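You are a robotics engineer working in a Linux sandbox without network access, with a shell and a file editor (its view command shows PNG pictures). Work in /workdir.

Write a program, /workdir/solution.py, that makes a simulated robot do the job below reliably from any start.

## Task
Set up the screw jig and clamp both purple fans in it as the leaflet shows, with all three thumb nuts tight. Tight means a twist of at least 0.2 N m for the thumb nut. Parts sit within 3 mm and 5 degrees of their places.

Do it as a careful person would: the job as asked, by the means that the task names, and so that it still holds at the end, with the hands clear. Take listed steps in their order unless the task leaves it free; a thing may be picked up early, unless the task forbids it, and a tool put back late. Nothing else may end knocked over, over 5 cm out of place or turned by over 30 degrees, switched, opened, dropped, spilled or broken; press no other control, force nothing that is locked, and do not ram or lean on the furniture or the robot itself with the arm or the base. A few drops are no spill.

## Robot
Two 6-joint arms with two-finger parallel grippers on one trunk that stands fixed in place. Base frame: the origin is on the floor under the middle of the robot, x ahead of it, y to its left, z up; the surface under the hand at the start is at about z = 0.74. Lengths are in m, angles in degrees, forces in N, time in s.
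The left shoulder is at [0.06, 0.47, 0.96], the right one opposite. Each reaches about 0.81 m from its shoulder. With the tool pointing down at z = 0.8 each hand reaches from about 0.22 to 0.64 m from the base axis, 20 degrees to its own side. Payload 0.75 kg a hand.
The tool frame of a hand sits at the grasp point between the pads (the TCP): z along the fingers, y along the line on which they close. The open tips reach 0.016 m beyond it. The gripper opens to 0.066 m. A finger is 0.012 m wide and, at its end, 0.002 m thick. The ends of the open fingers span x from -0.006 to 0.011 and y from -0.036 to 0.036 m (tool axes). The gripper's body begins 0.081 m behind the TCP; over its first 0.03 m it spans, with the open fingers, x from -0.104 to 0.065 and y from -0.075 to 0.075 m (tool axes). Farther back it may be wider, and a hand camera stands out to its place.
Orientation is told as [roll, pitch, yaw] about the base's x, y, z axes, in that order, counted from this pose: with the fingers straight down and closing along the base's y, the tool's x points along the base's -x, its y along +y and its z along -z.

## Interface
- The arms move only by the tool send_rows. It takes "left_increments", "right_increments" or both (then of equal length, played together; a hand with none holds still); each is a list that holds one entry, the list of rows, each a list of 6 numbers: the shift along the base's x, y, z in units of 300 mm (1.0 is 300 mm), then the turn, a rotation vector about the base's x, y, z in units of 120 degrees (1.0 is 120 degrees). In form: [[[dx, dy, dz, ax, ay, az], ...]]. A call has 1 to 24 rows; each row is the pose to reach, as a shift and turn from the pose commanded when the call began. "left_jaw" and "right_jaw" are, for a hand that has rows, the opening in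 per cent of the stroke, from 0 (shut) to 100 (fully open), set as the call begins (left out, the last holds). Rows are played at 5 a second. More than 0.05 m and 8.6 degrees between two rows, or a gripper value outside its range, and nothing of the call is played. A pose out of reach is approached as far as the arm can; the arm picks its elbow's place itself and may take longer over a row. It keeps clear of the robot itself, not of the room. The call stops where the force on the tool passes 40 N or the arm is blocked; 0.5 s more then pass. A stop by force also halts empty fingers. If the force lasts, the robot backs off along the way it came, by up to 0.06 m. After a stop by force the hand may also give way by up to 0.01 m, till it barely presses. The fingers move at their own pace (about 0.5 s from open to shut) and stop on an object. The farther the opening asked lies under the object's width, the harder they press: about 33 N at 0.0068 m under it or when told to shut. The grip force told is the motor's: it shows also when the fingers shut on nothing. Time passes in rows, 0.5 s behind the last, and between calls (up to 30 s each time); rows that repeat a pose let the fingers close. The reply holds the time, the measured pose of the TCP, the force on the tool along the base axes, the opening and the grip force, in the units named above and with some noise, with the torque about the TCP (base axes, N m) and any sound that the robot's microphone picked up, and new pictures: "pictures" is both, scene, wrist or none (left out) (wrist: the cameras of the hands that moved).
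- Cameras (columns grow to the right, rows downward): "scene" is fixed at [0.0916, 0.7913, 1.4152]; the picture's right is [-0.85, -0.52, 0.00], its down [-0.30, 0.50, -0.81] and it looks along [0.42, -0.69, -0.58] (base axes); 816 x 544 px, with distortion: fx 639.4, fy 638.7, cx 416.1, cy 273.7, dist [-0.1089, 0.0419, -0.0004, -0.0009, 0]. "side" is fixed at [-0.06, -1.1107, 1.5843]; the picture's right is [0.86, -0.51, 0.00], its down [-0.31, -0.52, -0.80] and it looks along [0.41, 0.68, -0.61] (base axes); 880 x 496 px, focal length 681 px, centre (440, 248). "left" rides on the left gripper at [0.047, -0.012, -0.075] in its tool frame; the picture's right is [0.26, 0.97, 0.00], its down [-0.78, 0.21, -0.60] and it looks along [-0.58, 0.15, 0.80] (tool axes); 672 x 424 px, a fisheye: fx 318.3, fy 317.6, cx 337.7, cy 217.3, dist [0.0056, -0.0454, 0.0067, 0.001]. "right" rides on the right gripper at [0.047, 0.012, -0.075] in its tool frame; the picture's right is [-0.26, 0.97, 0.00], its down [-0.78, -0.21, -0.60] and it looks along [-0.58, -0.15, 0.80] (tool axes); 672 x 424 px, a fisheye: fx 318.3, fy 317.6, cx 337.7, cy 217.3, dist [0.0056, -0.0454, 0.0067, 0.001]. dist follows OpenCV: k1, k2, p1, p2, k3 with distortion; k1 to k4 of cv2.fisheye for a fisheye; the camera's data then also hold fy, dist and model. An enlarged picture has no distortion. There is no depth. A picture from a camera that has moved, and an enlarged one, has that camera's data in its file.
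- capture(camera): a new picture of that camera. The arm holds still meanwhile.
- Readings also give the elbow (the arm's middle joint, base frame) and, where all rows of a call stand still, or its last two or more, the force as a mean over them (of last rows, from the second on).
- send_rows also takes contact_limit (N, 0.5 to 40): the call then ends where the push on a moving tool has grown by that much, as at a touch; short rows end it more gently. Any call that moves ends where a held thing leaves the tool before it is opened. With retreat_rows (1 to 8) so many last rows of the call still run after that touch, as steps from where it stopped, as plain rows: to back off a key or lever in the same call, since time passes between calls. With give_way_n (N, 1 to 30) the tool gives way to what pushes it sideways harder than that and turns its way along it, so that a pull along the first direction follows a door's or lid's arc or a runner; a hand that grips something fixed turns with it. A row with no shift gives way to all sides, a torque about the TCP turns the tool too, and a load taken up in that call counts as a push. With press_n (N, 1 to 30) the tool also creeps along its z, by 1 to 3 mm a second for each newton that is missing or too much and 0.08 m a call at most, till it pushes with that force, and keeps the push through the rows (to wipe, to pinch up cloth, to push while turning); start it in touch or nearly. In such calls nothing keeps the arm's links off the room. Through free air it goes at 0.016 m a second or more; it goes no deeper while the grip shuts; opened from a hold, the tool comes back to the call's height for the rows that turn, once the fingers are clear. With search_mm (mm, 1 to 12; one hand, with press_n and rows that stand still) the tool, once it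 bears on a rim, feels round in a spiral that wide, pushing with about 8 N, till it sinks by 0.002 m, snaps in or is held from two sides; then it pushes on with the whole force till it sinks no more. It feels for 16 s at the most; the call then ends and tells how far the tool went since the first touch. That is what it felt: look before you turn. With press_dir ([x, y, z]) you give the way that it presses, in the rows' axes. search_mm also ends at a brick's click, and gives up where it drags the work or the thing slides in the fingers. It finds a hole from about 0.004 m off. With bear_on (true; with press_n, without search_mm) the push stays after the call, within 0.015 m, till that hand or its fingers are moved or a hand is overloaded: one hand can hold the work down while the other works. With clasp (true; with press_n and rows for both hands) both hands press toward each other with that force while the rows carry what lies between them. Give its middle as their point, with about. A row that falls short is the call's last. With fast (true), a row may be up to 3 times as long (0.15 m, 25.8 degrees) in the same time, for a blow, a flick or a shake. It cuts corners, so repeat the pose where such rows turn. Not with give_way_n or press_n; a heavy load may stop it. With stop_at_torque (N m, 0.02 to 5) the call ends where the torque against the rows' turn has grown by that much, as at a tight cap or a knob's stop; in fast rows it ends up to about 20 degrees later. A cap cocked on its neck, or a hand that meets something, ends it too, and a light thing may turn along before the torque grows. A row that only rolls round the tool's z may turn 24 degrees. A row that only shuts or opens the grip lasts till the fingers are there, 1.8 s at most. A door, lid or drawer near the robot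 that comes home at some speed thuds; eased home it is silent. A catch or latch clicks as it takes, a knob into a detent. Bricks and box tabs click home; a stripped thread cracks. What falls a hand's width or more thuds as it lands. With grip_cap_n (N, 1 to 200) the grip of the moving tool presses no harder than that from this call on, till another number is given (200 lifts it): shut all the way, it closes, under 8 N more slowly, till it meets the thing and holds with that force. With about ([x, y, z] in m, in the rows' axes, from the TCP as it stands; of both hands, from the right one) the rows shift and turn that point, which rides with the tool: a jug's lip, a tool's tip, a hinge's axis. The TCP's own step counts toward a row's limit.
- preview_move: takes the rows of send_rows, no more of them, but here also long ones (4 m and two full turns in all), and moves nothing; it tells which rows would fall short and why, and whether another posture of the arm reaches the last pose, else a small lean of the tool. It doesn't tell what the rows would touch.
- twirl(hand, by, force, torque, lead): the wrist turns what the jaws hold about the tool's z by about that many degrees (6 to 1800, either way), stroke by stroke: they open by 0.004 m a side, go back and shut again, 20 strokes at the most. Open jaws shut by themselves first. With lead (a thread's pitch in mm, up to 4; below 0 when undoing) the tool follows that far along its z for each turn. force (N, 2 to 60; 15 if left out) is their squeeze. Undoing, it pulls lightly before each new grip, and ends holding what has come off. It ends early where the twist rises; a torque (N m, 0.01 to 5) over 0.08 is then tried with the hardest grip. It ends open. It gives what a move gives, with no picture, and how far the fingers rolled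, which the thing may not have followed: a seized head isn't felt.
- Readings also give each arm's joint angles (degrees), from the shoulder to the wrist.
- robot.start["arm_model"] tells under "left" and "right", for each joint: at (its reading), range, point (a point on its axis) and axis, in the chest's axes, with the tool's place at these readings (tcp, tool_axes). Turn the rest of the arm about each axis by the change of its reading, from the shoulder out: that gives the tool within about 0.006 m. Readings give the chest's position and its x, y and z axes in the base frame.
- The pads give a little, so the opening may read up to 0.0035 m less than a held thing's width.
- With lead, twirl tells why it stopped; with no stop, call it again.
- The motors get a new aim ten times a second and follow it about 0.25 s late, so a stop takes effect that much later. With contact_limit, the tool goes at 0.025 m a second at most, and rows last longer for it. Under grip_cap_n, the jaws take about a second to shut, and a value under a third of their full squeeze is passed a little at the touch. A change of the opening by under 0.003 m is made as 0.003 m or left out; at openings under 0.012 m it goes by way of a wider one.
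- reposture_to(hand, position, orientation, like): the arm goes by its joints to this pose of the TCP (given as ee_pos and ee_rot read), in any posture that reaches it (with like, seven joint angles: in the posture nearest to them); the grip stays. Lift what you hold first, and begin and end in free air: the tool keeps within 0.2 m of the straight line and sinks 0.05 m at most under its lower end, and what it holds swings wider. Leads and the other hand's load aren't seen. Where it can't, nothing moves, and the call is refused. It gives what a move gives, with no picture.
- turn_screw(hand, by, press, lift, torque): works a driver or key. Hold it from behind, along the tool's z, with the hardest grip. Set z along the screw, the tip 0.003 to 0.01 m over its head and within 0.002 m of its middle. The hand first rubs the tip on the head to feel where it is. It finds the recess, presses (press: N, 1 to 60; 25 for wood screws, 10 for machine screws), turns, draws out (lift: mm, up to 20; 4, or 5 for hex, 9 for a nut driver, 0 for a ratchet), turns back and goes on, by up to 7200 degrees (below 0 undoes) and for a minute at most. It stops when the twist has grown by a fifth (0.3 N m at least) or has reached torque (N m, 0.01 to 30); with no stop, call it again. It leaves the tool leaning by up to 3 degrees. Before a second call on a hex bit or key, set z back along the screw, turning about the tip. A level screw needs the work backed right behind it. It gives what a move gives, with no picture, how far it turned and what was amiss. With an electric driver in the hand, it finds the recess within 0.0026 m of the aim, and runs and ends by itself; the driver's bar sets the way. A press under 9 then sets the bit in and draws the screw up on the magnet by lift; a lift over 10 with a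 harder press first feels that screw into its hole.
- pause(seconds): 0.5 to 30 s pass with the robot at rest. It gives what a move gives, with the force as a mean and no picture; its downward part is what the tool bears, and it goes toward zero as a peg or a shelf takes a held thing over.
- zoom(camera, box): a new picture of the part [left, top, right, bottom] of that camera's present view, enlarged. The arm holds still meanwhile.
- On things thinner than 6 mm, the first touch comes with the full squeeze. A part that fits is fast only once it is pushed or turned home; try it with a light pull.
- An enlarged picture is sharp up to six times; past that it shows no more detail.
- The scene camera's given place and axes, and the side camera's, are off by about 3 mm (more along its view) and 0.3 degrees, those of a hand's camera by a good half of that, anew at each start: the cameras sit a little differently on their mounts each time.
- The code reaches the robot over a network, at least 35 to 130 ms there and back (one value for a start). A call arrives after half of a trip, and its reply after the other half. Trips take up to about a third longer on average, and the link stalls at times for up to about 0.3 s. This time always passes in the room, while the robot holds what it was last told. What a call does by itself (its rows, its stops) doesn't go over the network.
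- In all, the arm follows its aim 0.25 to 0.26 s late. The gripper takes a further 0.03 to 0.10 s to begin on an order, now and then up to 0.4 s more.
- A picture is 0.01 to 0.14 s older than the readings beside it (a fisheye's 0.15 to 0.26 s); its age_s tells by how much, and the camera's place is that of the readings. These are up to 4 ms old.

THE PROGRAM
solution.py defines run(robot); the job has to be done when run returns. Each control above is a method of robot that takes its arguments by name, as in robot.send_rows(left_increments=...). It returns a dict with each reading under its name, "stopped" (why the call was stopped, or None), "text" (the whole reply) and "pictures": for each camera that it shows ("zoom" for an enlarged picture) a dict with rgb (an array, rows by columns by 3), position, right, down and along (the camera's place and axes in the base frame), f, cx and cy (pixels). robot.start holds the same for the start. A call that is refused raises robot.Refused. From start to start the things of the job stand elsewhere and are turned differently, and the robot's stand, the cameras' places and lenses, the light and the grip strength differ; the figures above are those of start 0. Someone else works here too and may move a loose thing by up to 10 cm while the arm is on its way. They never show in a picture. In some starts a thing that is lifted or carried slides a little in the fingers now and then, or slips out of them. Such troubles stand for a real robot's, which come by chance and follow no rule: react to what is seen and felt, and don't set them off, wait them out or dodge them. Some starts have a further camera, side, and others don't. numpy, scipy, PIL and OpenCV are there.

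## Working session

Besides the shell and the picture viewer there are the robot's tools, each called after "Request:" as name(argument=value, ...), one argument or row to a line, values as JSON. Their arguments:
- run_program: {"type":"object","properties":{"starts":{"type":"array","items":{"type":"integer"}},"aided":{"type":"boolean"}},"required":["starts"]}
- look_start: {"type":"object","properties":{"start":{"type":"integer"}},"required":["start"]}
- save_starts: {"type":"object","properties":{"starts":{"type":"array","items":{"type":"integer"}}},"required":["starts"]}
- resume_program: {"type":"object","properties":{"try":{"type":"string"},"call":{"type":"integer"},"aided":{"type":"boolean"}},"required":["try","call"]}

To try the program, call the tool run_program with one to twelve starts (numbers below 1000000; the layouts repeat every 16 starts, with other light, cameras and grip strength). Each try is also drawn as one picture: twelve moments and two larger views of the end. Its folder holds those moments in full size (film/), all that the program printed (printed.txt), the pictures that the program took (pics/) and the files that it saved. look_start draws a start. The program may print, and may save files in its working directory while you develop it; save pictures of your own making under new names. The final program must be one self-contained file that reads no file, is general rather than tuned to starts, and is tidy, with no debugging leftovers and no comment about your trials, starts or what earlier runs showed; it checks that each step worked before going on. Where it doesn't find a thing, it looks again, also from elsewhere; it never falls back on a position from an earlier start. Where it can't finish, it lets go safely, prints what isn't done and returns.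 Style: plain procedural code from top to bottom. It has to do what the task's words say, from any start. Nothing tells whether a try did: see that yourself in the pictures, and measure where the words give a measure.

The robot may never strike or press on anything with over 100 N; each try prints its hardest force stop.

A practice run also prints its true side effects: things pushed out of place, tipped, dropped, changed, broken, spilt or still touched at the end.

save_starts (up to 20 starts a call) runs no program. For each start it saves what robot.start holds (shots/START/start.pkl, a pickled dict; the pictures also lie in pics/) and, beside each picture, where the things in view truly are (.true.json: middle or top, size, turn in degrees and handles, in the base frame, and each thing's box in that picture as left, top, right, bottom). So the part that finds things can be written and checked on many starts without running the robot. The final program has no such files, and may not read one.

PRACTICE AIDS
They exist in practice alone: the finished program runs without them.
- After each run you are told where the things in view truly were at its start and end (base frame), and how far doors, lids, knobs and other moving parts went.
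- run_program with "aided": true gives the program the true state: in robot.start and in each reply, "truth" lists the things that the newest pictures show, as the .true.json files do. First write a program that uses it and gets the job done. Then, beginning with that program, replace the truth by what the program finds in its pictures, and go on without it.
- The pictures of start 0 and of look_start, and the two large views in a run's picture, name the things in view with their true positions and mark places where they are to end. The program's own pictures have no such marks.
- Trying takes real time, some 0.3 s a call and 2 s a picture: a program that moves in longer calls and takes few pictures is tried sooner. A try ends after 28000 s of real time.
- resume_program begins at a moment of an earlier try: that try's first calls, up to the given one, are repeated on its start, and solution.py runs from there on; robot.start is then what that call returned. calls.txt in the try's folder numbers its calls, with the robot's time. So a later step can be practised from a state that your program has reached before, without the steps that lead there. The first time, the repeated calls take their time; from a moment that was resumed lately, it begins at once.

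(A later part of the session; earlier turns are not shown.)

```bash
cd /workdir && cat src/90_nuts.py src/95_run.py src/60_scene.py
```

```text
# ---------------------------------------------------------------- tightening the nuts
# The hand turns a nut in strokes about the stud. Where the arm cannot reach it from straight
# above, the tool leans and swings round the stud.

THREAD, PITCH, NOTCH, TIGHT, NUT_GAP = 7.5, 1.25, 6, 0.32, 40


def longest_stroke(seat):
    """The hand and its grips, a notch apart, along the longest clockwise stroke round the nut at this place."""
    best, best_score, others = None, -np.inf, all_but(seat)
    for hand, lean in itertools.product(HANDS, (0, 30, 35, 40, 45, 50, 55)):
        grips = [turn('z', -yaw) @ grip_at(0, 4.5, 0, lean) for yaw in range(0, 360, NOTCH)]
        costs = [strain(hand, seat @ grip) for grip in grips]
        good = [cost < 2.6 and room_for(hand, shift(0, 0, -THREAD) @ seat @ grip, NUT_GAP, others) > 3 for cost, grip in zip(costs, grips)]
        for first in np.flatnonzero(good):
            run = list(itertools.takewhile(good.__getitem__, np.arange(first, first + 41) % len(grips)))
            score = len(run) - lean / 8 - np.mean([costs[i] for i in run])
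            if len(run) > 4 and score > best_score:
                best, best_score = (hand, [grips[i] for i in run]), score
    return best


def sight_nut(hand, nut):
    """Measures how far down its stud the nut has come. Returns its pose, or None if the picture does not show it."""
    view = look(hand)
    locked = lock_on_plate(view)
    part = moved([nut], WORLD['plate'])[0]
    result = best_fit(placed(view), [part], all_but(part['pose']), doubt_about(part, part['pose'], (0.8, 0.8, 1.5, 0.3, 0.3, 0)), 0.7)
    change = to_twist(result['motion'], middle(part))[:3]
    say('  nut', result['share'], result['count'], change, nut['pose'][2, 3] + change[2], truth('nut'))
    if not locked or result['share'] < 0.5:
        return None
    nut['pose'] = shift(0, 0, change[2]) @ nut['pose']
    return shift(*change) @ part['pose']


def stroke_nut(hand, pose, grips, notches):
    """Grips the nut and turns it, so many notches at a time, till it resists. Returns the greatest twist felt, or None."""
    arm, twist, done = ARMS[hand], None, 0
    if not settle(hand, pose @ grips[0], 2, 8):
        return None
    set_gap(hand, 0)
    offset = invert(pose @ grips[0]) @ tool_of(hand)
    while done < len(grips) - 1 and (twist or 0) < TIGHT and abs(arm['gap'] - WIDTHS['nut']) < 3.5:
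        path = [joints_for(hand, pose @ grip @ offset) for grip in grips[done + 1:done + 1 + notches]]
        done += len(path)
        free = follow(hand, path, learn=0, **({'stop_at_torque': TIGHT} if notches > 3 else {}))
        twist = max(twist or 0, arm['torque'][2]) if free else TIGHT
        say('  stroke', done, arm['gap'], arm['torque'] * 100, arm['force'], difference(pose @ grips[done] @ offset, tool_of(hand)))
    WORLD['drift'] += 0.4
    set_gap(hand, NUT_GAP)
    done = np.argmin([norm(difference(pose @ grip, tool_of(hand))[3:]) for grip in grips])
    follow(hand, [joints_for(hand, pose @ grip) for grip in grips[done::-1]])
    return twist


def tighten(nut):
    """Runs a nut down its stud and turns it on till it has resisted in three strokes. Tells whether it did."""
    bottom, choice, firm = nut['pose'][2, 3] - THREAD, longest_stroke(WORLD['plate'] @ nut['pose']), 0
    for _ in range(6 if choice else 0):
        hand, grips = choice
        say('  arc', hand, len(grips), angle_between(grips[0][:3, 2], DOWN[2, :3]))
        travel(hand, shift(0, 0, LET_GO) @ WORLD['plate'] @ nut['pose'] @ grips[0])
        set_gap(hand, NUT_GAP)
        for _ in range(10 + 400 // len(grips)):
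            pose = sight_nut(hand, nut)
            left = nut['pose'][2, 3] - bottom
            if pose is None:
                break
            if firm:
                twist = stroke_nut(hand, pose, grips[max(len(grips) // 2 - 5, 0):][:10], 3)
            elif left < 1.2:
                twist = stroke_nut(hand, pose, grips, 3)
            else:
                twist = stroke_nut(hand, pose, grips[:int((left - 0.7) / PITCH * 360 / NOTCH)], len(grips))
            if twist is None:
                break
            firm = firm + 1 if twist >= TIGHT and left < 2.5 else max(firm - 1, 0)
            if firm == 3:
                break
        rise(hand, LET_GO)
        if firm == 3:
            return True
        WORLD['drift'] += 3
        say('NOTE nut again')
        look_at(WORLD['plate'][:3, 3])
    return False

# ---------------------------------------------------------------- the job

def carry_out(plan, kind_entry):
    """Makes one planned move and notes where the part then is."""
    thing, hand = plan['thing'], plan['grip']['hand']
    lift = 22 + kind_entry * (thing['height'] != TABLE)
    if not (pick(plan, lift) and place(hand, plan['put'], plan['entry'])):
        recover(hand)
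    elif 'seat' in plan:
        note_seat(hand, thing['kind'], plan['seat'])
    else:
        note_spot(hand, plan['spot'], thing.get('moves', 0) + 1)
    if WORLD['drift'] >= LOST_PLATE:
        look_at(WORLD['plate'][:3, 3])


def fill_seats(kind, entry, seats):
    """One step of the leaflet. Tells whether all its parts are in place."""
    idle = 0
    for _ in range(5 * len(seats) + 10):
        empty = [seat for seat in seats if not any((thing['seat'] == seat).all() for thing in WORLD['seated'] if thing['kind'] == kind)]
        if not empty:
            return True
        say('MARK', kind)
        if not seek(kind, len(seats) - len(empty) + 1) or idle > 2:
            break
        plan = plan_move(kind, entry, empty)
        if plan:
            say('  plan', plan['grip']['hand'], plan['cost'], 'seat' in plan, to_twist(plan['grip']['pose'] @ DOWN), plan['take']['pose'][:3, 3], plan['put'][:3, 3], plan['take']['askew'])
            carry_out(plan, entry)
        else:
            say('NOTE no plan')
            look_again(kind, idle)
            idle += 1
    return False


def look_again(kind, side):
    """When no move is found, the parts of a kind are looked for anew."""
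    for thing in [thing for thing in WORLD['loose'] if thing['kind'] == kind and 'entry' not in thing]:
        view = look_at(middle(thing), side)
        if view:
            forget(thing)
            lose(kind, middle(thing))
            refresh(view)


def do_job():
    """Returns what is not done, or None."""
    if not survey():
        return 'the jig plate was not found, so nothing was set up'
    for number, (kind, entry, seats) in enumerate(STEPS):
        if not fill_seats(kind, entry, seats):
            return 'not all in place: ' + ', '.join(step[0] for step in STEPS[number:]) + '; no nut is tight'
    slack = 0
    for nut in known('nut'):
        say('MARK', 'tighten')
        slack += not tighten(nut)
    return f'{slack} of the thumb nuts could not be tightened' if slack else None


def run(robot):
    wake_up(robot)
    try:
        undone = do_job()
    except robot.Refused as refusal:
        undone = f'the job stopped at a refused call ({refusal})'
    for hand in HANDS:
        recover(hand)
        park(hand)
    print('Not done: ' + undone if undone else 'Done: both fans are clamped in the jig and all three thumb nuts are tight.')

# ---------------------------------------------------------------- what stands where
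# WORLD holds the plate's pose, the leaflet, the loose things and the parts that are in place.
# A loose thing has a rest: its pose over a level frame on the ground below its middle.

TABLE, PLATE_TOP, LOST_PLATE = 740, 758, 8
WORKPLACE, CELL = np.array([(120, -720), (850, 720)]), 5
UPRIGHT, LYING, FLIPPED = np.eye(4), turn('y', 90), turn('y', 180)
ROUND, BARS = ('pin', 'sleeve', 'bush', 'nut'), ('tail stop', 'bridge', 'clamp bar')
COUNTS = {'pin': 4, 'saddle': 2, 'tail stop': 1, 'fan': 2, 'sleeve': 2, 'bridge': 1, 'bush': 4, 'clamp bar': 1, 'nut': 3, 'rack': 1}


def resting(kind, axes):
    points = apply(axes, SHAPES[kind]['cloud'])
    return shift(*-(points.min(0) + points.max(0))[:2] / 2, -points[:, 2].min()) @ axes


# For each part, the ways in which it can rest. Each is a quarter turn from the one before.
RESTS = {kind: [resting(kind, axes) for axes in ways] for kind, ways in {
    'pin': [UPRIGHT, LYING], 'sleeve': [UPRIGHT, LYING], 'bush': [UPRIGHT, LYING, FLIPPED], 'nut': [UPRIGHT, LYING, FLIPPED],
    'saddle': [UPRIGHT, turn('x', 90), FLIPPED], 'tail stop': [UPRIGHT], 'fan': [turn('y', -3.7)], 'bridge': [UPRIGHT],
    'clamp bar': [UPRIGHT], 'rack': [UPRIGHT]}.items()}


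def level(pose, height):
    return shift(*pose[:2, 3], height) @ turn('z', bearing(pose[:3, 0]))


def loose_thing(kind, rest, ground):
    return {'kind': kind, 'pose': ground @ rest, 'rest': rest, 'height': ground[2, 3]}


def ground_of(thing):
    return level(thing['pose'] @ invert(thing['rest']), thing['height'])


def plate():
    return thing_at('plate', WORLD['plate'])


def seated():
    return moved(WORLD['seated'], WORLD['plate'])


def everything(*but):
    return [thing for thing in [plate(), *seated(), *WORLD['fixed'], *WORLD['loose']] if all(thing is not other for other in but)]


def all_but(pose):
    return [thing for thing in everything() if norm(thing['pose'] - pose) > 0.01]


def held_things(hand, tool):
    return moved([ARMS[hand]['held']], tool) if ARMS[hand]['held'] else []


def known(kind):
    things = WORLD['loose'] + WORLD['seated'] + [arm['held'] for arm in ARMS.values() if arm['held']]
    return [thing for thing in things if thing['kind'] == kind]


def missing(kind):
    return len(known(kind)) < COUNTS[kind]


def astray(kind):
    """Whether a part of this kind has gone from its place or from the fingers. It may then lie on or against anything."""
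    return missing(kind) and any(other == kind for other, _ in WORLD['lost'])


def forget(*things):
    WORLD['loose'] = [thing for thing in WORLD['loose'] if all(thing is not other for other in things)]


def covered_by(view, things, swell):
    """The pixels that the things cover."""
    size = view['rgb'].shape[1::-1]
    pixels = np.stack(np.meshgrid(*(np.arange(1.5, n, 4) for n in size)), -1)
    eye = view['pose'][:3, 3]
    hits = np.isfinite(first_hit(eye, eye + sight_lines(view, pixels.reshape(-1, 2)), things, swell))
    hits = hits.reshape(pixels.shape[:2]) | ~in_picture(view, pixels)
    return cv2.resize(hits.astype(np.float32), size) > 0.2


def scan(views, grid, height, inside, outside):
    """Of a grid of x, y and yaw, the level frame whose inside points look whitest and whose outside ones least so."""
    x, y, yaw = (values.reshape(-1, 1) for values in np.meshgrid(*grid))
    local = np.vstack([inside, outside])
    flat = (local[:, 0] + 1j * local[:, 1]) * np.exp(1j * np.radians(yaw)) + x + 1j * y
    points = np.stack([flat.real, flat.imag, 0 * x + local[:, 2] + height], -1)
    scores = 0
    for view in views:
        votes = (tint(view, 'white') - 0.5) * ~covered_by(view, view['hand'], 1)
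        scores = scores + lookup(votes, project(view, points))
    weights = np.r_[np.full(len(inside), 1 / len(inside)), np.full(len(outside), -1 / len(outside))]
    best = np.argmax(scores @ weights)
    return shift(x[best, 0], y[best, 0], height) @ turn('z', yaw[best, 0])


def by_plate_in_view(views, pose):
    return sorted(views, key=lambda view: -len(outline(view, [thing_at('plate', pose)], [], 6)))


def spot_plate(views):
    """Finds the plate anywhere on the table: the view that shows it best, its pose there and the fit."""
    inside = box(np.linspace(-125, 125, 5), np.linspace(-105, 105, 4), (0,))
    outside = np.vstack([box((-170, 170), (-100, -35, 35, 100), (-18,)), box((-120, -40, 40, 120), (-150, 150), (-18,))])
    seed = scan(views, (np.arange(300, 700, 20), np.arange(-300, 301, 20), np.arange(0, 180, 10)), PLATE_TOP, inside, outside)
    for view in by_plate_in_view(views, seed)[:3] * 2:
        for yaw in (0, 180, 90, 270):
            guess = thing_at('plate', seed @ turn('z', yaw))
            doubt = doubt_about(guess, view['tool'], (5, 5, 5, 2.5, 2.5, 2.5)) + doubt_about(guess, seed, (12, 12, 1, 0, 0, 4))
            result = fit(view, [guess], moved(WORLD['seated'], guess['pose']), doubt)
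            if result['share'] > 0.78 and result['count'] > 200:
                return view, result['motion'] @ guess['pose'], result
    return None


def learn_from_plate(view, seen, result):
    back = WORLD['plate'] @ invert(seen)
    covariance = 9 * result['covariance'] + np.diag([0.05, 0.05, 0.05, 0.01, 0.01, 0.01]) ** 2
    learn_errors(view['owner'], view['joints'], back @ view['tool'], apply(back, result['centre']), covariance)


def lock_on_plate(view, least=100):
    """Follows the plate's drift and corrects the arm's errors. Tells whether the plate was where the view should show it."""
    view, hand = placed(view), view['owner']
    others = WORLD['loose'] + held_things(hand, view['tool'])
    if len(outline(view, [plate()], seated() + others)) < 1.2 * least:
        return True
    own = tool_doubt(hand, view['joints'], middle(plate()))
    own = own + doubt_about(plate(), view['tool'], (0.25, 0.25, 0.25, 0.05, 0.05, 0.05))
    for drift, jig in ((WORLD['drift'], []), (WORLD['drift'] + 10, seated())):
        slide = doubt_about(plate(), WORLD['plate'], np.array([1, 1, 0, 0, 0, 0.4]) * drift)
        result = best_fit(view, [plate()] + jig, others if jig else seated() + others, 4 * own + slide)
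        say('  lock', hand, result['share'], result['count'], result['surprise'], drift, to_twist(result['motion'], middle(plate())))
        twist = to_twist(result['motion'], middle(plate()))
        if result['share'] > (0.48 if jig and norm(twist) < 3.5 else 0.65):
            seen = result['motion'] @ WORLD['plate']
            twist = slide @ np.linalg.solve(slide + own + 9 * result['covariance'], twist)
            WORLD.update(plate=level(from_twist(twist, middle(plate())) @ WORLD['plate'], PLATE_TOP), drift=0.3 * WORLD['drift'])
            learn_from_plate(view, seen, result)
            return True
    return False


def balance_white(hand, views):
    """Takes the camera's colour cast from the plate. A little blue is left, which makes the steel parts grey."""
    points = apply(WORLD['plate'], box(np.linspace(-130, 130, 14), np.linspace(-85, 115, 10), (0,)))
    pixels = [project(view, points) for view in views]
    colours = np.vstack([lookup(view['raw'], at[in_picture(view, at)]) for view, at in zip(views, pixels)])
    colours = colours[(colours.min(1) > 100) & (colours.max(1) < 252)]
    if len(colours) > 20:
        ARMS[hand]['gains'] = np.median(colours[:, 1:2] / colours, 0) * (1, 1, 1.04)


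def spot_leaflet(views):
    """The leaflet's lower part shows white against the table. Its frame lies under the middle of its foot."""
    def on_card(across, up):
        return box((0,), across, up) @ np.array([[0, 0, 0], [0, 1, 0], [0.468, 0, 0.884]])
    inside = np.vstack([on_card(np.linspace(-195, 195, 8), (12, 60)), on_card((-198, 198), (110, 160))])
    outside = np.vstack([box((-18,), np.linspace(-190, 190, 10), (0,)), on_card((-228, 228), (10, 50, 90, 130))])
    x, y = WORLD['plate'][:2, 3]
    pose = scan(views, (x + np.arange(130, 400, 15), y + np.arange(-240, 241, 20), np.arange(-45, 46, 5)), TABLE, inside, outside)
    fine = np.linspace(-1, 1, 9)
    pose = scan(views, (pose[0, 3] + 16 * fine, pose[1, 3] + 24 * fine, bearing(pose[:3, 0]) + 6 * fine), TABLE, inside, outside)
    return thing_at('leaflet', pose)


def odd_edges(view):
    """The patches of edges on the bare plate that nothing known explains: a grey part shows there by nothing else."""
    grey = cv2.GaussianBlur(np.sqrt(view['rgb'].mean(2).astype(np.float32) + 12) * 20, (0, 0), 0.8)
    edges = (np.hypot(cv2.Sobel(grey, cv2.CV_32F, 1, 0), cv2.Sobel(grey, cv2.CV_32F, 0, 1)) > 26).astype(np.uint8)
    for pixel in project(view, outline(view, [plate()], seated(), 2)[:, :3]).round().astype(int).tolist():
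        cv2.circle(edges, pixel, 3, 0, -1)
    busy = [thing_at('studs and label', WORLD['plate'])] + seated() + WORLD['loose']
    edges[~covered_by(view, [plate()], -1) | covered_by(view, busy, 2)] = 0
    return ndimage.binary_fill_holes(cv2.morphologyEx(edges, cv2.MORPH_CLOSE, np.ones((9, 9))))


def patches(view):
    """The patches of a part's colour in the workplace: distance, the parts that it may be, and pixels."""
    hidden = covered_by(view, WORLD['fixed'], 8) | covered_by(view, view['hand'] + held_things(view['owner'], view['tool']), 1)
    jig = covered_by(view, [plate()] + seated(), 3)
    ground = (tint(view, 'table') > 0.5) | jig | covered_by(view, WORLD['loose'], 1)
    found = []
    for colour in {SHAPES[kind]['colour'] for kind in RESTS}:
        kinds = [kind for kind in RESTS if SHAPES[kind]['colour'] == colour]
        sought = [kind for kind in kinds if astray(kind)]
        mask = tint(view, colour) > 0.5
        alike = [thing for thing in seated() + WORLD['loose'] if SHAPES[thing['kind']]['colour'] == colour]
        masks = [(kinds, mask & ~(jig & (colour in ('white', 'black'))) & ~covered_by(view, alike, 1.5))]
        if sought and colour in ('white', 'black'):
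            masks.append((sought, odd_edges(view) if colour == 'white' else mask & jig & ~covered_by(view, alike, 1.5)))
        for kinds, mask in masks:
            mask = cv2.morphologyEx((mask & ~hidden).astype(np.uint8), cv2.MORPH_CLOSE, np.ones((3, 3)))
            _, labels, stats, centres = cv2.connectedComponentsWithStats(cv2.morphologyEx(mask, cv2.MORPH_OPEN, np.ones((2, 2))))
            for label in np.flatnonzero(stats[1:, cv2.CC_STAT_AREA] > 30) + 1:
                place = on_level(view, centres[label], TABLE + 10)
                distance = norm(place - view['pose'][:3, 3])
                if (place[:2] < WORKPLACE[0]).any() or (place[:2] > WORKPLACE[1]).any() or distance > 560:
                    continue
                patch = (labels == label).astype(np.uint8)
                ring = (cv2.dilate(patch, np.ones((11, 11))) > cv2.dilate(patch, np.ones((5, 5)))) & ~hidden
                if ring.any() and ground[ring].mean() > 0.3:
                    cut = (cv2.dilate(patch, np.ones((5, 5))).astype(bool) & hidden).any()
                    found.append((distance + 300 * cut, kinds, np.argwhere(patch)[:, ::-1].astype(float)))
    return found


def ground_height(place):
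    return PLATE_TOP if (np.abs(apply(invert(WORLD['plate']), place)[:2]) < (145, 125)).all() else TABLE


def on_end(thing):
    return thing['kind'] in ROUND and abs(thing['pose'][2, 2]) > 0.9


def convincing(kind, result):
    """A bar's long edges fit anywhere along it, so its ends and holes have to fit as well."""
    return result['share'] > 0.65 and result['ends'] > 0.45 if kind in BARS else result['share'] > 0.45


def refit(view, thing, sigmas, others, more_doubt=0):
    """Fits a loose thing: the fit, the thing where the view shows it with a score for the match, and how much of it is in view."""
    spin = np.r_[0, 0, 0, thing['pose'][:3, 2]] * (thing['kind'] in ROUND)
    no_spin = np.eye(6) - np.outer(spin, spin)
    doubt = no_spin @ doubt_about(thing, ground_of(thing), sigmas) @ no_spin
    result = best_fit(view, [thing], others, doubt + more_doubt, 0.75, 3 if thing.get('leaning') else 2)
    pose = result['motion'] @ thing['pose']
    match, shown = overlap(view, thing_at(thing['kind'], pose), others)
    ground = level(pose @ invert(thing['rest']), thing['height'])
    rest = invert(ground) @ pose if thing.get('leaning') else thing['rest']
    score = match + 0.7 * result['share'] * (match > 0.55)
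    return dict(result, thing=dict(thing, pose=ground @ rest, rest=rest, score=score), score=score, shown=shown)


def guesses(view, kind, pixels, heights):
    """The rests and rough places in which a part would make about this patch, each with its doubt and its cost."""
    area, cloud = cv2.contourArea(cv2.convexHull(pixels.astype(np.float32))), SHAPES[kind]['cloud']
    for (number, rest), height in itertools.product(enumerate(RESTS[kind]), heights):
        size = np.ptp(apply(rest, cloud), axis=0)
        flat = on_level(view, pixels, height + 0.6 * size[2])[:, :2]
        axis = np.linalg.eigh(np.cov(flat.T))[1]
        centre = axis @ ((flat @ axis).min(0) + (flat @ axis).max(0)) / 2
        squat = number == 1 and kind in ('bush', 'nut')
        cost = 0 if number == 0 else 0.06 if astray(kind) else 0.15
        for yaw in range(0, 360, 60 if squat else 180 if kind == 'fan' or (number, kind) == (1, 'saddle') else 360):
            guess = loose_thing(kind, rest, shift(*centre, height) @ turn('z', bearing(axis[:, 1]) + yaw))
            outer = cv2.convexHull(project(view, apply(guess['pose'], cloud)).astype(np.float32))
            if 0.4 < area / cv2.contourArea(outer) < 1.7:
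                yield guess, (2 + size[0] / 25, 2 + size[1] / 25, 1.5, 0.3, 0.3, 18 if squat else 6), cost


def identify(view, kinds, pixels, others, doubtful=False):
    """The part that best explains a patch of colour, if any does. One that is astray or doubtful may lie on or against others."""
    eye, centre = view['pose'][:3, 3], pixels.mean(0)
    heights, tried = [ground_height(on_level(view, centre, PLATE_TOP + 8))], []
    line = sight_lines(view, centre[None])
    behind = eye[2] + line[0, 2] * first_hit(eye, eye + line, others)[0]
    anyhow = [kind for kind in kinds if doubtful or astray(kind)]
    for kind in kinds:
        for guess, sigmas, cost in guesses(view, kind, pixels, heights + [behind] * int(kind in anyhow and behind > heights[0] + 4)):
            seen = refit(view, guess, sigmas, others)
            if seen['shown'] > (0.5 if doubtful or missing(kind) else 0.7):
                tried.append(dict(seen['thing'], score=seen['score'] - cost))
            if seen['score'] > 1.55 and not cost:
                break
    for thing in sorted(tried, key=lambda thing: -thing['score'])[:3]:
        propped = thing['kind'] in anyhow and clearance(moved([thing], shift(0, 0, 9)), others, 8) < 8
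        if propped and max(other['score'] for other in tried) < 1.45:
            seen = refit(view, dict(thing, pose=shift(0, 0, 5) @ thing['pose'], leaning=True), (6, 6, 6, 10, 10, 10), others)
            tried.append(dict(seen['thing'], score=seen['score'] - 0.12))
    thing = max(tried, key=lambda thing: thing['score'], default=None)
    if thing and thing['score'] > 1: say('  identify', thing['kind'], thing['score'], middle(thing), thing['pose'][2, :3], thing.get('leaning'))
    grey_on_plate = thing and SHAPES[thing['kind']]['colour'] == 'white' and thing['height'] > TABLE
    return thing if thing and thing['score'] > (1.45 if grey_on_plate else 1.15) else None


def on_firm_ground(view, thing):
    """Whether the table shows all round the thing. Glints on the floor behind its edge can pass for steel parts."""
    eye, ground = view['pose'][:3, 3], ground_of(thing)
    half = np.ptp(apply(thing['rest'], SHAPES[thing['kind']]['cloud']), axis=0) / 2 + 6
    points = apply(ground, lathe([(1.2, 0)]).clip(-1, 1) * half)
    pixels = project(view, points[first_hit(eye, points, everything() + view['hand'] + [thing], 1.5) > 1])
    return ((lookup(tint(view, 'table'), pixels) > 0.5) & in_picture(view, pixels)).sum() >= 0.6 * len(pixels)


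def admit(thing):
    """Adds a newly seen thing, in place of any that would be in its way and were seen less well."""
    depth = -5 if astray(thing['kind']) else -2
    rivals = [other for other in WORLD['loose'] + seated() + WORLD['false']
              if norm(middle(thing) - middle(other)) < 9 or clearance([thing], [other], 1) < depth]
    if all(other.get('score', np.inf) < thing['score'] - 0.1 for other in rivals):
        forget(*rivals)
        WORLD['loose'].append(thing)
        say('  noticed', thing['kind'], middle(thing), thing['pose'][2, :3], [other['kind'] for other in rivals])


def notice(views):
    """Adds the things that the views show and that are not known yet, the nearest first."""
    found = [(rank, view, kinds, pixels) for view in views for rank, kinds, pixels in patches(view)]
    for _, view, kinds, pixels in sorted(found, key=lambda patch: patch[0]):
        eye, colour = view['pose'][:3, 3], SHAPES[kinds[0]]['colour']
        hues = ('yellow', 'brass', 'orange') if colour in ('yellow', 'brass', 'orange') else (colour,)
        alike = [thing for thing in seated() + WORLD['loose'] if SHAPES[thing['kind']]['colour'] in hues
                 or (thing['kind'] in ('fan', 'rack') and colour in ('white', 'black'))]
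        points = eye + sight_lines(view, pixels[::1 + len(pixels) // 60])
        explained = np.isfinite(first_hit(eye, points, alike, 5)).mean() > 0.6
        weak = [thing for thing in alike if thing.get('score', np.inf) < 1.3 and np.isfinite(first_hit(eye, points, [thing], 3)).mean() > 0.6]
        wanted = [kind for kind in kinds if missing(kind) and len(views) == 1 and len(pixels) > 120]
        if explained and not weak:
            kinds = wanted
        thing = kinds and identify(view, kinds, pixels, everything(*weak))
        if thing and (thing['height'] > TABLE or colour not in ('white', 'black') or on_firm_ground(view, thing)):
            admit(thing)


def map_table(views):
    """A grid over the workplace that tells where the table is."""
    x, y = np.meshgrid(*(np.arange(low, high, CELL) for low, high in WORKPLACE.T))
    points, bare = np.stack([x, y, 0 * x + TABLE], -1), np.zeros(x.shape, bool)
    for view in views:
        pixels = project(view, points)
        bare |= (lookup(tint(view, 'table'), pixels) > 0.5) & in_picture(view, pixels)
    labels = ndimage.label(ndimage.binary_opening(bare, iterations=2))[0]
    cells = np.argwhere(labels == 1 + np.bincount(labels.ravel())[1:].argmax())[:, ::-1].astype(np.int32)
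    top = cv2.fillConvexPoly(np.zeros(x.shape, np.uint8), cv2.convexHull(cells), 1) > 0
    near = np.zeros(x.shape, bool)
    for thing in WORLD['loose']:
        shape = SHAPES[thing['kind']]
        local = apply(invert(thing['pose']), points)
        near |= ((local > shape['low'] - 30) & (local < shape['high'] + 30)).all(-1)
    return ndimage.binary_erosion(top, iterations=3) & (bare | near)
```

```bash
cd /workdir && cat src/10_geometry.py src/30_vision.py src/50_motion.py
```

```text
"""Sets up the screw jig and clamps both fans in it, in the order of the leaflet.

Lengths are in millimetres and poses are 4 x 4 matrices. Both arms are calibrated against the
jig plate. Every part is then located with a hand camera, picked, measured again in the fingers,
put in its place and checked there.
"""
import itertools

import cv2
import numpy as np
from scipy import ndimage
from scipy.spatial import ConvexHull
from scipy.spatial.transform import Rotation

# ---------------------------------------------------------------- poses

norm = np.linalg.norm


def make_pose(axes, place):
    pose = np.eye(4)
    pose[:3, :3], pose[:3, 3] = axes, place
    return pose


def shift(x, y, z):
    return make_pose(np.eye(3), (x, y, z))


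def turn(axis, degrees):
    """A turn about x, y or z."""
    i, j = {'x': (1, 2), 'y': (2, 0), 'z': (0, 1)}[axis]
    pose = np.eye(4)
    pose[i, i] = pose[j, j] = np.cos(np.radians(degrees))
    pose[j, i] = np.sin(np.radians(degrees))
    pose[i, j] = -pose[j, i]
    return pose


def invert(pose):
    return make_pose(pose[:3, :3].T, -pose[:3, 3] @ pose[:3, :3])


def apply(pose, points):
    return np.asarray(points, float) @ pose[:3, :3].T + pose[:3, 3]


def from_twist(twist, centre=np.zeros(3)):
    """The motion that turns about centre by twist[3:] (degrees) and shifts by twist[:3]."""
    axes = Rotation.from_rotvec(twist[3:], degrees=True).as_matrix()
    return make_pose(axes, twist[:3] + centre - axes @ centre)


def to_twist(motion, centre=np.zeros(3)):
    return np.r_[apply(motion, centre) - centre, Rotation.from_matrix(motion[:3, :3]).as_rotvec(degrees=True)]


def difference(goal, pose):
    """The shift and turn, in the room's axes, that bring pose to goal."""
    return to_twist(goal @ invert(pose), pose[:3, 3])


def frame_rates(frames, point):
    """How a point shifts and turns with a twist of each of the frames that carry it."""
    axes = np.array([frame[:3, :3].T for frame in frames])
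    levers = point - np.array([frame[:3, 3] for frame in frames])[:, None]
    return np.block([[axes, 0 * axes], [np.radians(np.cross(axes, levers)), axes]]).reshape(-1, 6).T


def angle_between(a, b):
    return np.degrees(np.arccos(np.clip(a @ b / norm(a) / norm(b), -1, 1)))


def bearing(vector):
    return np.degrees(np.arctan2(vector[1], vector[0]))


def wrap(degrees):
    return (degrees + 180) % 360 - 180


# ---------------------------------------------------------------- fitting shapes to pictures
# A view is a picture with its camera's pose in the room and the hand's own shapes.

HUES = {'red': (-20, 13, 0.28), 'orange': (10, 43, 0.28), 'yellow': (36, 72, 0.2), 'brass': (24, 122, 0.26),
        'blue': (204, 238, 0.25), 'purple': (248, 315, 0.16), 'table': (135, 182, 0.24)}
RANDOM = np.random.default_rng(0)


def project(view, points):
    x, y, z = np.moveaxis(apply(invert(view['pose']), points), -1, 0)
    if view.get('model') == 'fisheye':
        radius = np.hypot(x, y) + 1e-9
        off_axis = np.minimum(np.arctan2(radius, z), 1.3)
        scale = off_axis * np.polyval([*view['dist'][3::-1], 1], off_axis ** 2) / radius
    else:
        scale = 1 / np.maximum(z, 1)
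    return np.stack([x * scale * view['f'] + view['cx'], y * scale * view.get('fy', view['f']) + view['cy']], -1)


def sight_lines(view, pixels):
    """Unit vectors in the room's axes."""
    flat = (pixels - np.array([view['cx'], view['cy']])) / [view['f'], view.get('fy', view['f'])]
    radius = norm(flat, axis=-1, keepdims=True) + 1e-9
    off_axis = np.arctan(radius)
    if view.get('model') == 'fisheye':
        for _ in range(8):
            off_axis = np.minimum(radius / np.polyval([*view['dist'][3::-1], 1], off_axis ** 2), 1.3)
    return np.concatenate([flat / radius * np.sin(off_axis), np.cos(off_axis)], -1) @ view['pose'][:3, :3].T


def on_level(view, pixels, height):
    eye, lines = view['pose'][:3, 3], sight_lines(view, pixels)
    return eye + lines * (height - eye[2]) / np.minimum(lines[..., 2:], -0.01)


def in_picture(view, pixels):
    inside = ((pixels > 4) & (pixels < np.array(view['rgb'].shape[1::-1]) - 5)).all(-1)
    if view.get('model') == 'fisheye':
        inside &= norm(pixels - [view['cx'], view['cy']], axis=-1) < 0.98 * view['f']
    return inside


def lookup(image, pixels):
    columns = np.clip(pixels[..., 0] + 0.5, 0, image.shape[1] - 1).astype(int)
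    return image[np.clip(pixels[..., 1] + 0.5, 0, image.shape[0] - 1).astype(int), columns]


def tint(view, colour):
    """For each pixel, how far it has this colour (0 to 1)."""
    def above(values, limit, width):
        return np.clip((values - limit) / width + 0.5, 0, 1)
    smooth = cv2.GaussianBlur(view['rgb'].astype(np.float32) / 255, (0, 0), 0.8)
    hue, saturation, value = cv2.split(cv2.cvtColor(smooth, cv2.COLOR_RGB2HSV))
    if colour == 'white':
        return above(-saturation, -0.21, 0.08) * above(value, 0.33, 0.12)
    if colour == 'black':
        return above(-saturation * value, -0.065, 0.03) * above(-value, -0.55, 0.1)
    low, high, least = HUES[colour]
    off = np.abs(wrap(hue - (low + high) / 2))
    return above(-off, (low - high) / 2, 6) * above(saturation + 0.5 * np.maximum(value - 0.85, 0), least, 0.08)


def pixel_rates(view, points):
    """The points' pixels, and how these change as the points move along x, y and z."""
    pixels = project(view, points)
    return pixels, np.stack([(project(view, points + 0.01 * axis) - pixels) / 0.01 for axis in np.eye(3)], -1)


def outline(view, things, others, spacing=3):
    """The edges of the things that the view should show: point, direction, way out of the silhouette, sort."""
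    eye, rows = view['pose'][:3, 3], []
    for thing in things:
        edges, axes = SHAPES[thing['kind']]['edges'], thing['pose'][:3, :3]
        to_eye = apply(invert(thing['pose']), eye) - edges[:, :3]
        front1, front2 = (edges[:, 6:9] * to_eye).sum(1) > 0, (edges[:, 9:12] * to_eye).sum(1) > 0
        shown = (front1 != front2) | (front1 & (edges[:, 12] != SOFT))
        edges, contour = edges[shown], (front1 != front2)[shown, None]
        outward = contour * (edges[:, 6:9] + edges[:, 9:12]) @ axes.T
        rows.append(np.c_[apply(thing['pose'], edges[:, :3]), edges[:, 3:6] @ axes.T, outward, edges[:, 12]])
    rows = np.vstack(rows)
    rows = rows[np.argsort(~rows[:, 6:9].any(1), kind='stable')]
    pixels = project(view, rows[:, :3])
    kept = np.flatnonzero(in_picture(view, pixels))
    rows = rows[kept[np.unique(pixels[kept] // spacing @ [1, 1000], return_index=True)[1]]]
    hiders = [other for other in view['hand'] if all(other is not thing for thing in things)]
    rows = rows[(first_hit(eye, rows[:, :3], things + others) > 1) & (first_hit(eye, rows[:, :3], hiders, 0.7) > 1)]
    across = np.cross(rows[:, 3:6], rows[:, :3] - eye)
    across *= (np.sign((across * rows[:, 6:9]).sum(1)) / (norm(across, axis=1) + 1e-9))[:, None]
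    rows[:, 6:9] = across * np.isinf(first_hit(eye, rows[:, :3] + 0.8 * across, things))[:, None]
    return rows


def linearise(view, rows, centre, basis):
    """Pixels, normals and silhouette sides of the edges, and how the pixels follow each twist of the basis."""
    pixels, rates = pixel_rates(view, rows[:, :3])
    normals = np.einsum('nij,nj->ni', rates, rows[:, 3:6])[:, ::-1] * [-1, 1]
    normals /= norm(normals, axis=1)[:, None] + 1e-9
    sides = np.sign(np.einsum('ni,nij,nj->n', normals, rates, rows[:, 6:9]))
    motions = basis[:3].T + np.cross(np.radians(basis[3:].T), (rows[:, :3] - centre)[:, None])
    return pixels, normals, sides, np.einsum('nij,nkj->nik', rates, motions)


def moved(things, motion):
    return [thing_at(thing['kind'], motion @ thing['pose']) for thing in things]


def cue_maps(view, colour, low, high, scale):
    """Directed edge strength and colour slope in a part of the picture."""
    crop = cv2.resize(view['rgb'][low[1]:high[1], low[0]:high[0]], None, fx=scale, fy=scale, interpolation=cv2.INTER_AREA)
    smooth = cv2.GaussianBlur(np.sqrt(crop.astype(np.float32) + 12) * 20, (0, 0), 0.8)
    gx, gy = cv2.Sobel(smooth, cv2.CV_32F, 1, 0) / 8, cv2.Sobel(smooth, cv2.CV_32F, 0, 1) / 8
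    cos2, sin2 = (gx * gx - gy * gy).mean(2), (2 * gx * gy).mean(2)
    strength = 3 * (np.hypot(cos2, sin2) + 25)
    share = tint({'rgb': crop}, colour)
    return cv2.merge([cos2 / strength, sin2 / strength,
                      cv2.Sobel(share, cv2.CV_32F, 1, 0) / -8, cv2.Sobel(share, cv2.CV_32F, 0, 1) / -8])


def search(view, things, others, centre, basis):
    """A random search that narrows down on the best agreement of edges and colour."""
    guess, spread, maps = np.zeros(basis.shape[1]), np.eye(basis.shape[1]), None
    for step in range(9):
        motion = from_twist(basis @ guess, centre)
        if step % 3 == 0:
            rows = outline(view, moved(things, motion), others)
            rows, drawn_at = rows[RANDOM.permutation(len(rows))[:240]], motion
        if len(rows) < 8:
            break
        now = motion @ invert(drawn_at)
        edges = np.c_[apply(now, rows[:, :3]), rows[:, 3:6] @ now[:3, :3].T, rows[:, 6:9] @ now[:3, :3].T]
        pixels, normals, sides, rates = linearise(view, edges, apply(motion, centre), basis)
        doubt = np.sqrt(np.mean(np.einsum('ni,nik,kl,njl,nj->n', normals, rates, spread, rates, normals)))
        if maps is None:
            low = np.maximum(pixels.min(0) - 4 * doubt - 15, 0).astype(int)
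            scale = min(1, max(0.3, 9 / doubt))
            maps = cue_maps(view, SHAPES[things[0]['kind']]['colour'], low, (pixels.max(0) + 4 * doubt + 15).astype(int), scale)
        blur = np.clip(0.45 * doubt * scale, 0.7, 12)
        weights = np.c_[normals[:, 0] ** 2 - normals[:, 1] ** 2, 2 * normals.prod(1), normals * sides[:, None]]
        tries = RANDOM.standard_normal((600, len(guess))) @ np.linalg.cholesky(spread).T
        tries[0] = 0
        places = (pixels - low + 0.5 + np.tensordot(tries, rates, (1, 2))) * scale - 0.5
        places = places.astype(np.float32)
        cues = cv2.remap(cv2.GaussianBlur(maps, (0, 0), blur), places[..., 0], places[..., 1], cv2.INTER_LINEAR)
        scores = cues.reshape(600, -1) @ weights.ravel() * (1 + blur) / len(rows) - 0.004 * ((guess + tries) ** 2).sum(1)
        best = tries[np.argsort(-scores)[:20]]
        guess = guess + best[0]
        spread = 0.6 * (best - best[0]).T @ (best - best[0]) / 20 + 0.05 * spread
    return guess


def edge_offsets(view, pixels, normals, printed, reach):
    """How far along each normal the nearest clear edge or printed line lies, and how clear it is."""
    steps = np.arange(-2 * reach - 8, 2 * reach + 9) / 2
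    profiles = 0
    for side in (-1, 0, 1):
        places = (pixels + side * normals[:, ::-1] * [1, -1])[:, None] + steps[:, None] * normals[:, None]
        places = places.astype(np.float32)
        profiles = profiles + cv2.remap(view['rgb'], places[..., 0], places[..., 1], cv2.INTER_LINEAR,
                                        borderMode=cv2.BORDER_REPLICATE) / 3
    grey = profiles.mean(2)
    ridge = 6 * ndimage.gaussian_filter1d(grey, 2, 1, 2) - np.abs(ndimage.gaussian_filter1d(grey, 2, 1, 1))
    slope = 2 * np.sqrt((ndimage.gaussian_filter1d(profiles, 1.4, 1, 1) ** 2).mean(2))
    strength = np.where(printed[:, None], ridge, slope)
    before, here, after = strength[:, 5:-7], strength[:, 6:-6], strength[:, 7:-5]
    scores = ((here >= before) & (here > after) & (here > 2.5)) * np.sqrt(np.abs(here)) * np.exp(-(steps[6:-6] / reach) ** 2)
    pick = np.arange(len(pixels)), scores.argmax(1)
    a, b, c = before[pick], here[pick], after[pick]
    return steps[6:-6][pick[1]] + 0.25 * (a - c) / np.minimum(a - 2 * b + c, -1e-6), (scores[pick] > 0) * b * b / (b * b + 36)


def doubt_about(thing, frame, sigmas):
    """The covariance of a thing's twist, from six standard deviations along and about a frame's axes."""
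    columns = frame_rates([frame], middle(thing)) * sigmas
    return columns @ columns.T


def fit(view, things, others, doubt):
    """Moves the things together, within the doubt about the first one, till their edges lie on the picture's."""
    centre, basis = middle(things[0]), np.linalg.cholesky(doubt + 1e-8 * np.eye(6))
    guess = search(view, things, others, centre, basis)
    result = {'motion': np.eye(4), 'share': 0.0, 'count': 0, 'ends': 0.0, 'surprise': 0.0}
    for reach in (6, 4, 3, 2, 2):
        motion = from_twist(basis @ guess, centre)
        rows = outline(view, moved(things, motion), others)
        if len(rows) < 8:
            return result
        pixels, normals, _, rates = linearise(view, rows, apply(motion, centre), basis)
        offsets, clear = edge_offsets(view, pixels, normals, rows[:, 9] == PRINTED, reach)
        rates, change = np.einsum('ni,nik->nk', normals, rates), np.zeros(6)
        for width in np.array([0.7, 0.5, 0.35, 0.35]) * reach:
            weights = clear / (1 + ((offsets - rates @ change) / width) ** 2) ** 2
            knowledge = rates.T @ (rates * weights[:, None])
            change = np.linalg.solve(knowledge + np.eye(6), rates.T @ (weights * offsets) - guess)
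        guess = guess + change
    agree = (np.abs(offsets - rates @ change) < 1) & (clear > 0.2)
    motion = from_twist(basis @ guess, centre)
    across = np.abs(rows[:, 3:6] @ (motion @ things[0]['pose'])[:3, 0]) < 0.7
    return {'motion': motion, 'share': agree.mean(), 'count': agree.sum(), 'ends': (agree[across].sum() + 1) / (across.sum() + 1), 'surprise': norm(guess),
            'centre': apply(motion, centre), 'covariance': basis @ np.linalg.inv(knowledge + np.eye(6)) @ basis.T}


def overlap(view, thing, others):
    """How well the thing's silhouette matches its colour in the picture, and how much of it is in view."""
    shape, eye = SHAPES[thing['kind']], view['pose'][:3, 3]
    corners = project(view, apply(thing['pose'], shape['cloud']))
    low, high = corners.min(0), corners.max(0)
    rim = 3 + 0.15 * (high - low).min()
    pixels = np.stack(np.meshgrid(*np.linspace(low - rim, high + rim, 48).T), -1).reshape(-1, 2)
    points = eye + sight_lines(view, pixels)
    own = first_hit(eye, points, [thing], 0)
    covered = np.isfinite(own)
    free = in_picture(view, pixels) & np.isinf(first_hit(eye, points, view['hand'], 1))
    if (covered & free).sum() < 20:
        return 0.0, 0.0
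    alike = [other for other in others if SHAPES[other['kind']]['colour'] == shape['colour']]
    free &= np.where(covered, first_hit(eye, points, others) >= own, np.isinf(first_hit(eye, points, alike, 1)))
    near = ndimage.binary_dilation(covered.reshape(48, 48), iterations=5).ravel()
    coloured = lookup(tint(view, shape['colour']), pixels) > 0.5
    match = (covered & coloured & free).sum() / max(1, ((covered | coloured & near) & free).sum())
    return match, (covered & free).sum() / covered.sum()



def best_fit(view, things, others, doubt, enough=0.8, tries=3):
    results = []
    while len(results) < tries and not any(result['share'] > enough for result in results):
        results.append(fit(view, things, others, doubt))
    return max(results, key=lambda result: result['share'] * result['count'])

# ---------------------------------------------------------------- moving
# A joint trails its aim by a lag that depends on the way it last moved. The aims allow for
# these lags, and for a trim that takes up whatever error the readings still show.

WORLD = {}
STROKE = 66
ROW_UNITS = np.repeat([300, 120], 3)
LAGS_ON, LAGS_BACK = (-0.12, 0.21, 0, -0.08, -0.05, -0.12), (0.12, 1.4, 0.6, 0.08, 0.25, 0.14)
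TURN_BACK = np.array([0.08, 0.3, 0.15, 0.1, 0.1, 0.1])
SIDEWAYS = np.array([1, 1, 0, 0, 0, 1])


def take_readings(reply):
    for hand, arm in ARMS.items():
        if hand + '_joint angles' in reply:
            joints = read_joints(hand, reply)
            fade_local_error(hand, norm(joints - arm.get('joints', joints)))
            arm.update(joints=joints, gap=1000 * reply[hand + '_grip_width'], force=np.array(reply[hand + '_ft_force']),
                       torque=np.array(reply[hand + '_wrist_torque']))


def command(control, **arguments):
    reply = getattr(WORLD['robot'], control)(**arguments)
    take_readings(reply)
    return reply


def tool_of(hand):
    return true_frames(hand, ARMS[hand]['joints'])[6]


def aim_for(hand, joints, way):
    lags = np.where(way > 0, LAGS_ON, LAGS_BACK)
    lags[1] *= joint_loads(hand, joints)[1]
    pose = read_frames(hand, joints - lags)[6]
    return from_twist(ARMS[hand]['trim'], pose[:3, 3]) @ pose


def within_reach(hand, aim):
    """The aim, drawn in at the same height if the elbow or the shoulder cannot go that far."""
    inward = (shoulder_of(hand)[:3, 3] - apply(aim, (0, 0, -200))) * (1, 1, 0)
    for _ in range(200):
        joints = ideal_joints(invert(shoulder_of(hand)) @ aim)[0]
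        if joints[1] <= STOPS[1, 1] and joints[2] >= STOPS[0, 2]:
            break
        aim = shift(*0.2 * inward / norm(inward)) @ aim
    return aim


def poses_between(first, last, length, angle=8):
    twist = difference(last, first)
    count = int(max(norm(twist[:3]) / length, norm(twist[3:]) / angle)) + 1
    return [from_twist(twist * (i + 1) / count, first[:3, 3]) @ first for i in range(count)]


def play(hand, aims, **options):
    """Sends aims as rows. Tells whether all of them were played."""
    arm = ARMS[hand]
    steps = [arm['aim']]
    for aim in aims:
        steps += poses_between(steps[-1], within_reach(hand, aim), 46, 8.4)
    for first in range(1, len(steps), 20):
        rows = [(difference(aim, arm['aim']) / ROW_UNITS).tolist() for aim in steps[first:first + 20]]
        if command('send_rows', **{hand + '_increments': [rows]}, **options)['stopped']:
            arm.update(aim=read_frames(hand, arm['joints'])[6], trim=np.zeros(6))
            return False
        arm['aim'] = steps[first:first + 20][-1]
    return True


def joint_steps(hand, first, last, pace):
    """Even steps of the joints in which the tool goes about pace millimetres or 7 degrees at most."""
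    poses = [read_frames(hand, joints)[6] for joints in np.linspace(first, last, 5)]
    twists = np.array([difference(b, a) for a, b in zip(poses, poses[1:])])
    count = int(4 * max(norm(twists[:, :3], axis=1).max() / pace, norm(twists[:, 3:], axis=1).max() / 7)) + 1
    return list(np.linspace(first, last, count + 1)[1:])


def follow(hand, path, pace=40, learn=1, **options):
    """Moves through a list of joint readings. learn tells which parts of the miss at the end go into the trim."""
    arm = ARMS[hand]
    aims, last, furthest = [], arm['joints'], arm['joints']
    for goal in path:
        for step in joint_steps(hand, last, goal, pace):
            arm['way'] = np.where((step - furthest) * arm['way'] < -TURN_BACK, -arm['way'], arm['way'])
            furthest = np.where((step - furthest) * arm['way'] > 0, step, furthest)
            aims.append(aim_for(hand, step, arm['way']))
        last = goal
    if not play(hand, aims + aims[-1:], **options):
        return False
    if arm['way'][1] > 0:
        reached = arm['joints'] + np.eye(6)[1] * (last[1] - furthest[1])
        miss = difference(read_frames(hand, last)[6], read_frames(hand, reached)[6])
        arm['trim'] = arm['trim'] + np.clip(miss * np.repeat([0.75, 0.5], 3) * learn, -8, 8)
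    return True


def line_to(hand, goal, start=None):
    """Joints along the straight way to a pose of the tool."""
    return [joints_for(hand, pose) for pose in poses_between(tool_of(hand) if start is None else start, goal, 15, 6)]


def set_gap(hand, gap, **options):
    play(hand, [ARMS[hand]['aim']], **{hand + '_jaw': 100 * min(gap, STROKE) / STROKE}, **options)


# ---------------------------------------------------------------- looking

def placed(view):
    """The view without its colour cast, and with its camera and fingers where the arm's present errors put them."""
    arm, tool = ARMS[view['owner']], true_frames(view['owner'], view['joints'])[6]
    return dict(view, rgb=cv2.transform(view['raw'], np.diag(arm['gains'])), tool=tool, pose=tool @ arm['mount'],
                hand=hand_things(view['owner'], tool, view['gap'])[:2])


def view_of(hand, picture):
    return placed(dict(picture, raw=picture['rgb'], owner=hand, joints=ARMS[hand]['joints'], gap=ARMS[hand]['gap']))


def look(hand):
    return view_of(hand, command('capture', camera=hand)['pictures'][hand])


def find_mount(hand, picture):
    """Corrects the camera's place on the hand by where it sees the fingers."""
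    arm = ARMS[hand]
    given = make_pose(np.array([picture['right'], picture['down'], picture['along']]).T, np.multiply(picture['position'], 1000))
    mount = from_twist(to_twist(invert(read_frames(hand, arm['joints'])[6]) @ given))
    fingers = hand_things(hand, np.eye(4), arm['gap'])[:2]
    best = best_fit(dict(picture, pose=mount, hand=[]), fingers, [], doubt_about(fingers[0], mount, (2, 2, 2, 0.03, 0.03, 0.03)))
    arm['mount'] = invert(best['motion']) @ mount
    return best['share'] > 0.5


def wake_up(robot):
    WORLD.update(robot=robot, plate=shift(0, 0, 0), drift=0, seated=[], loose=[], fixed=[], lost=[], false=[])
    for hand in HANDS:
        ARMS[hand].clear()
        forget_errors(hand)
    take_readings(robot.start)
    for hand, arm in ARMS.items():
        arm.update(trim=np.zeros(6), way=np.ones(6), gains=np.ones(3), held=None, parked=False)
        arm['aim'] = aim_for(hand, arm['joints'], arm['way'])
        find_mount(hand, robot.start['pictures'][hand])
```

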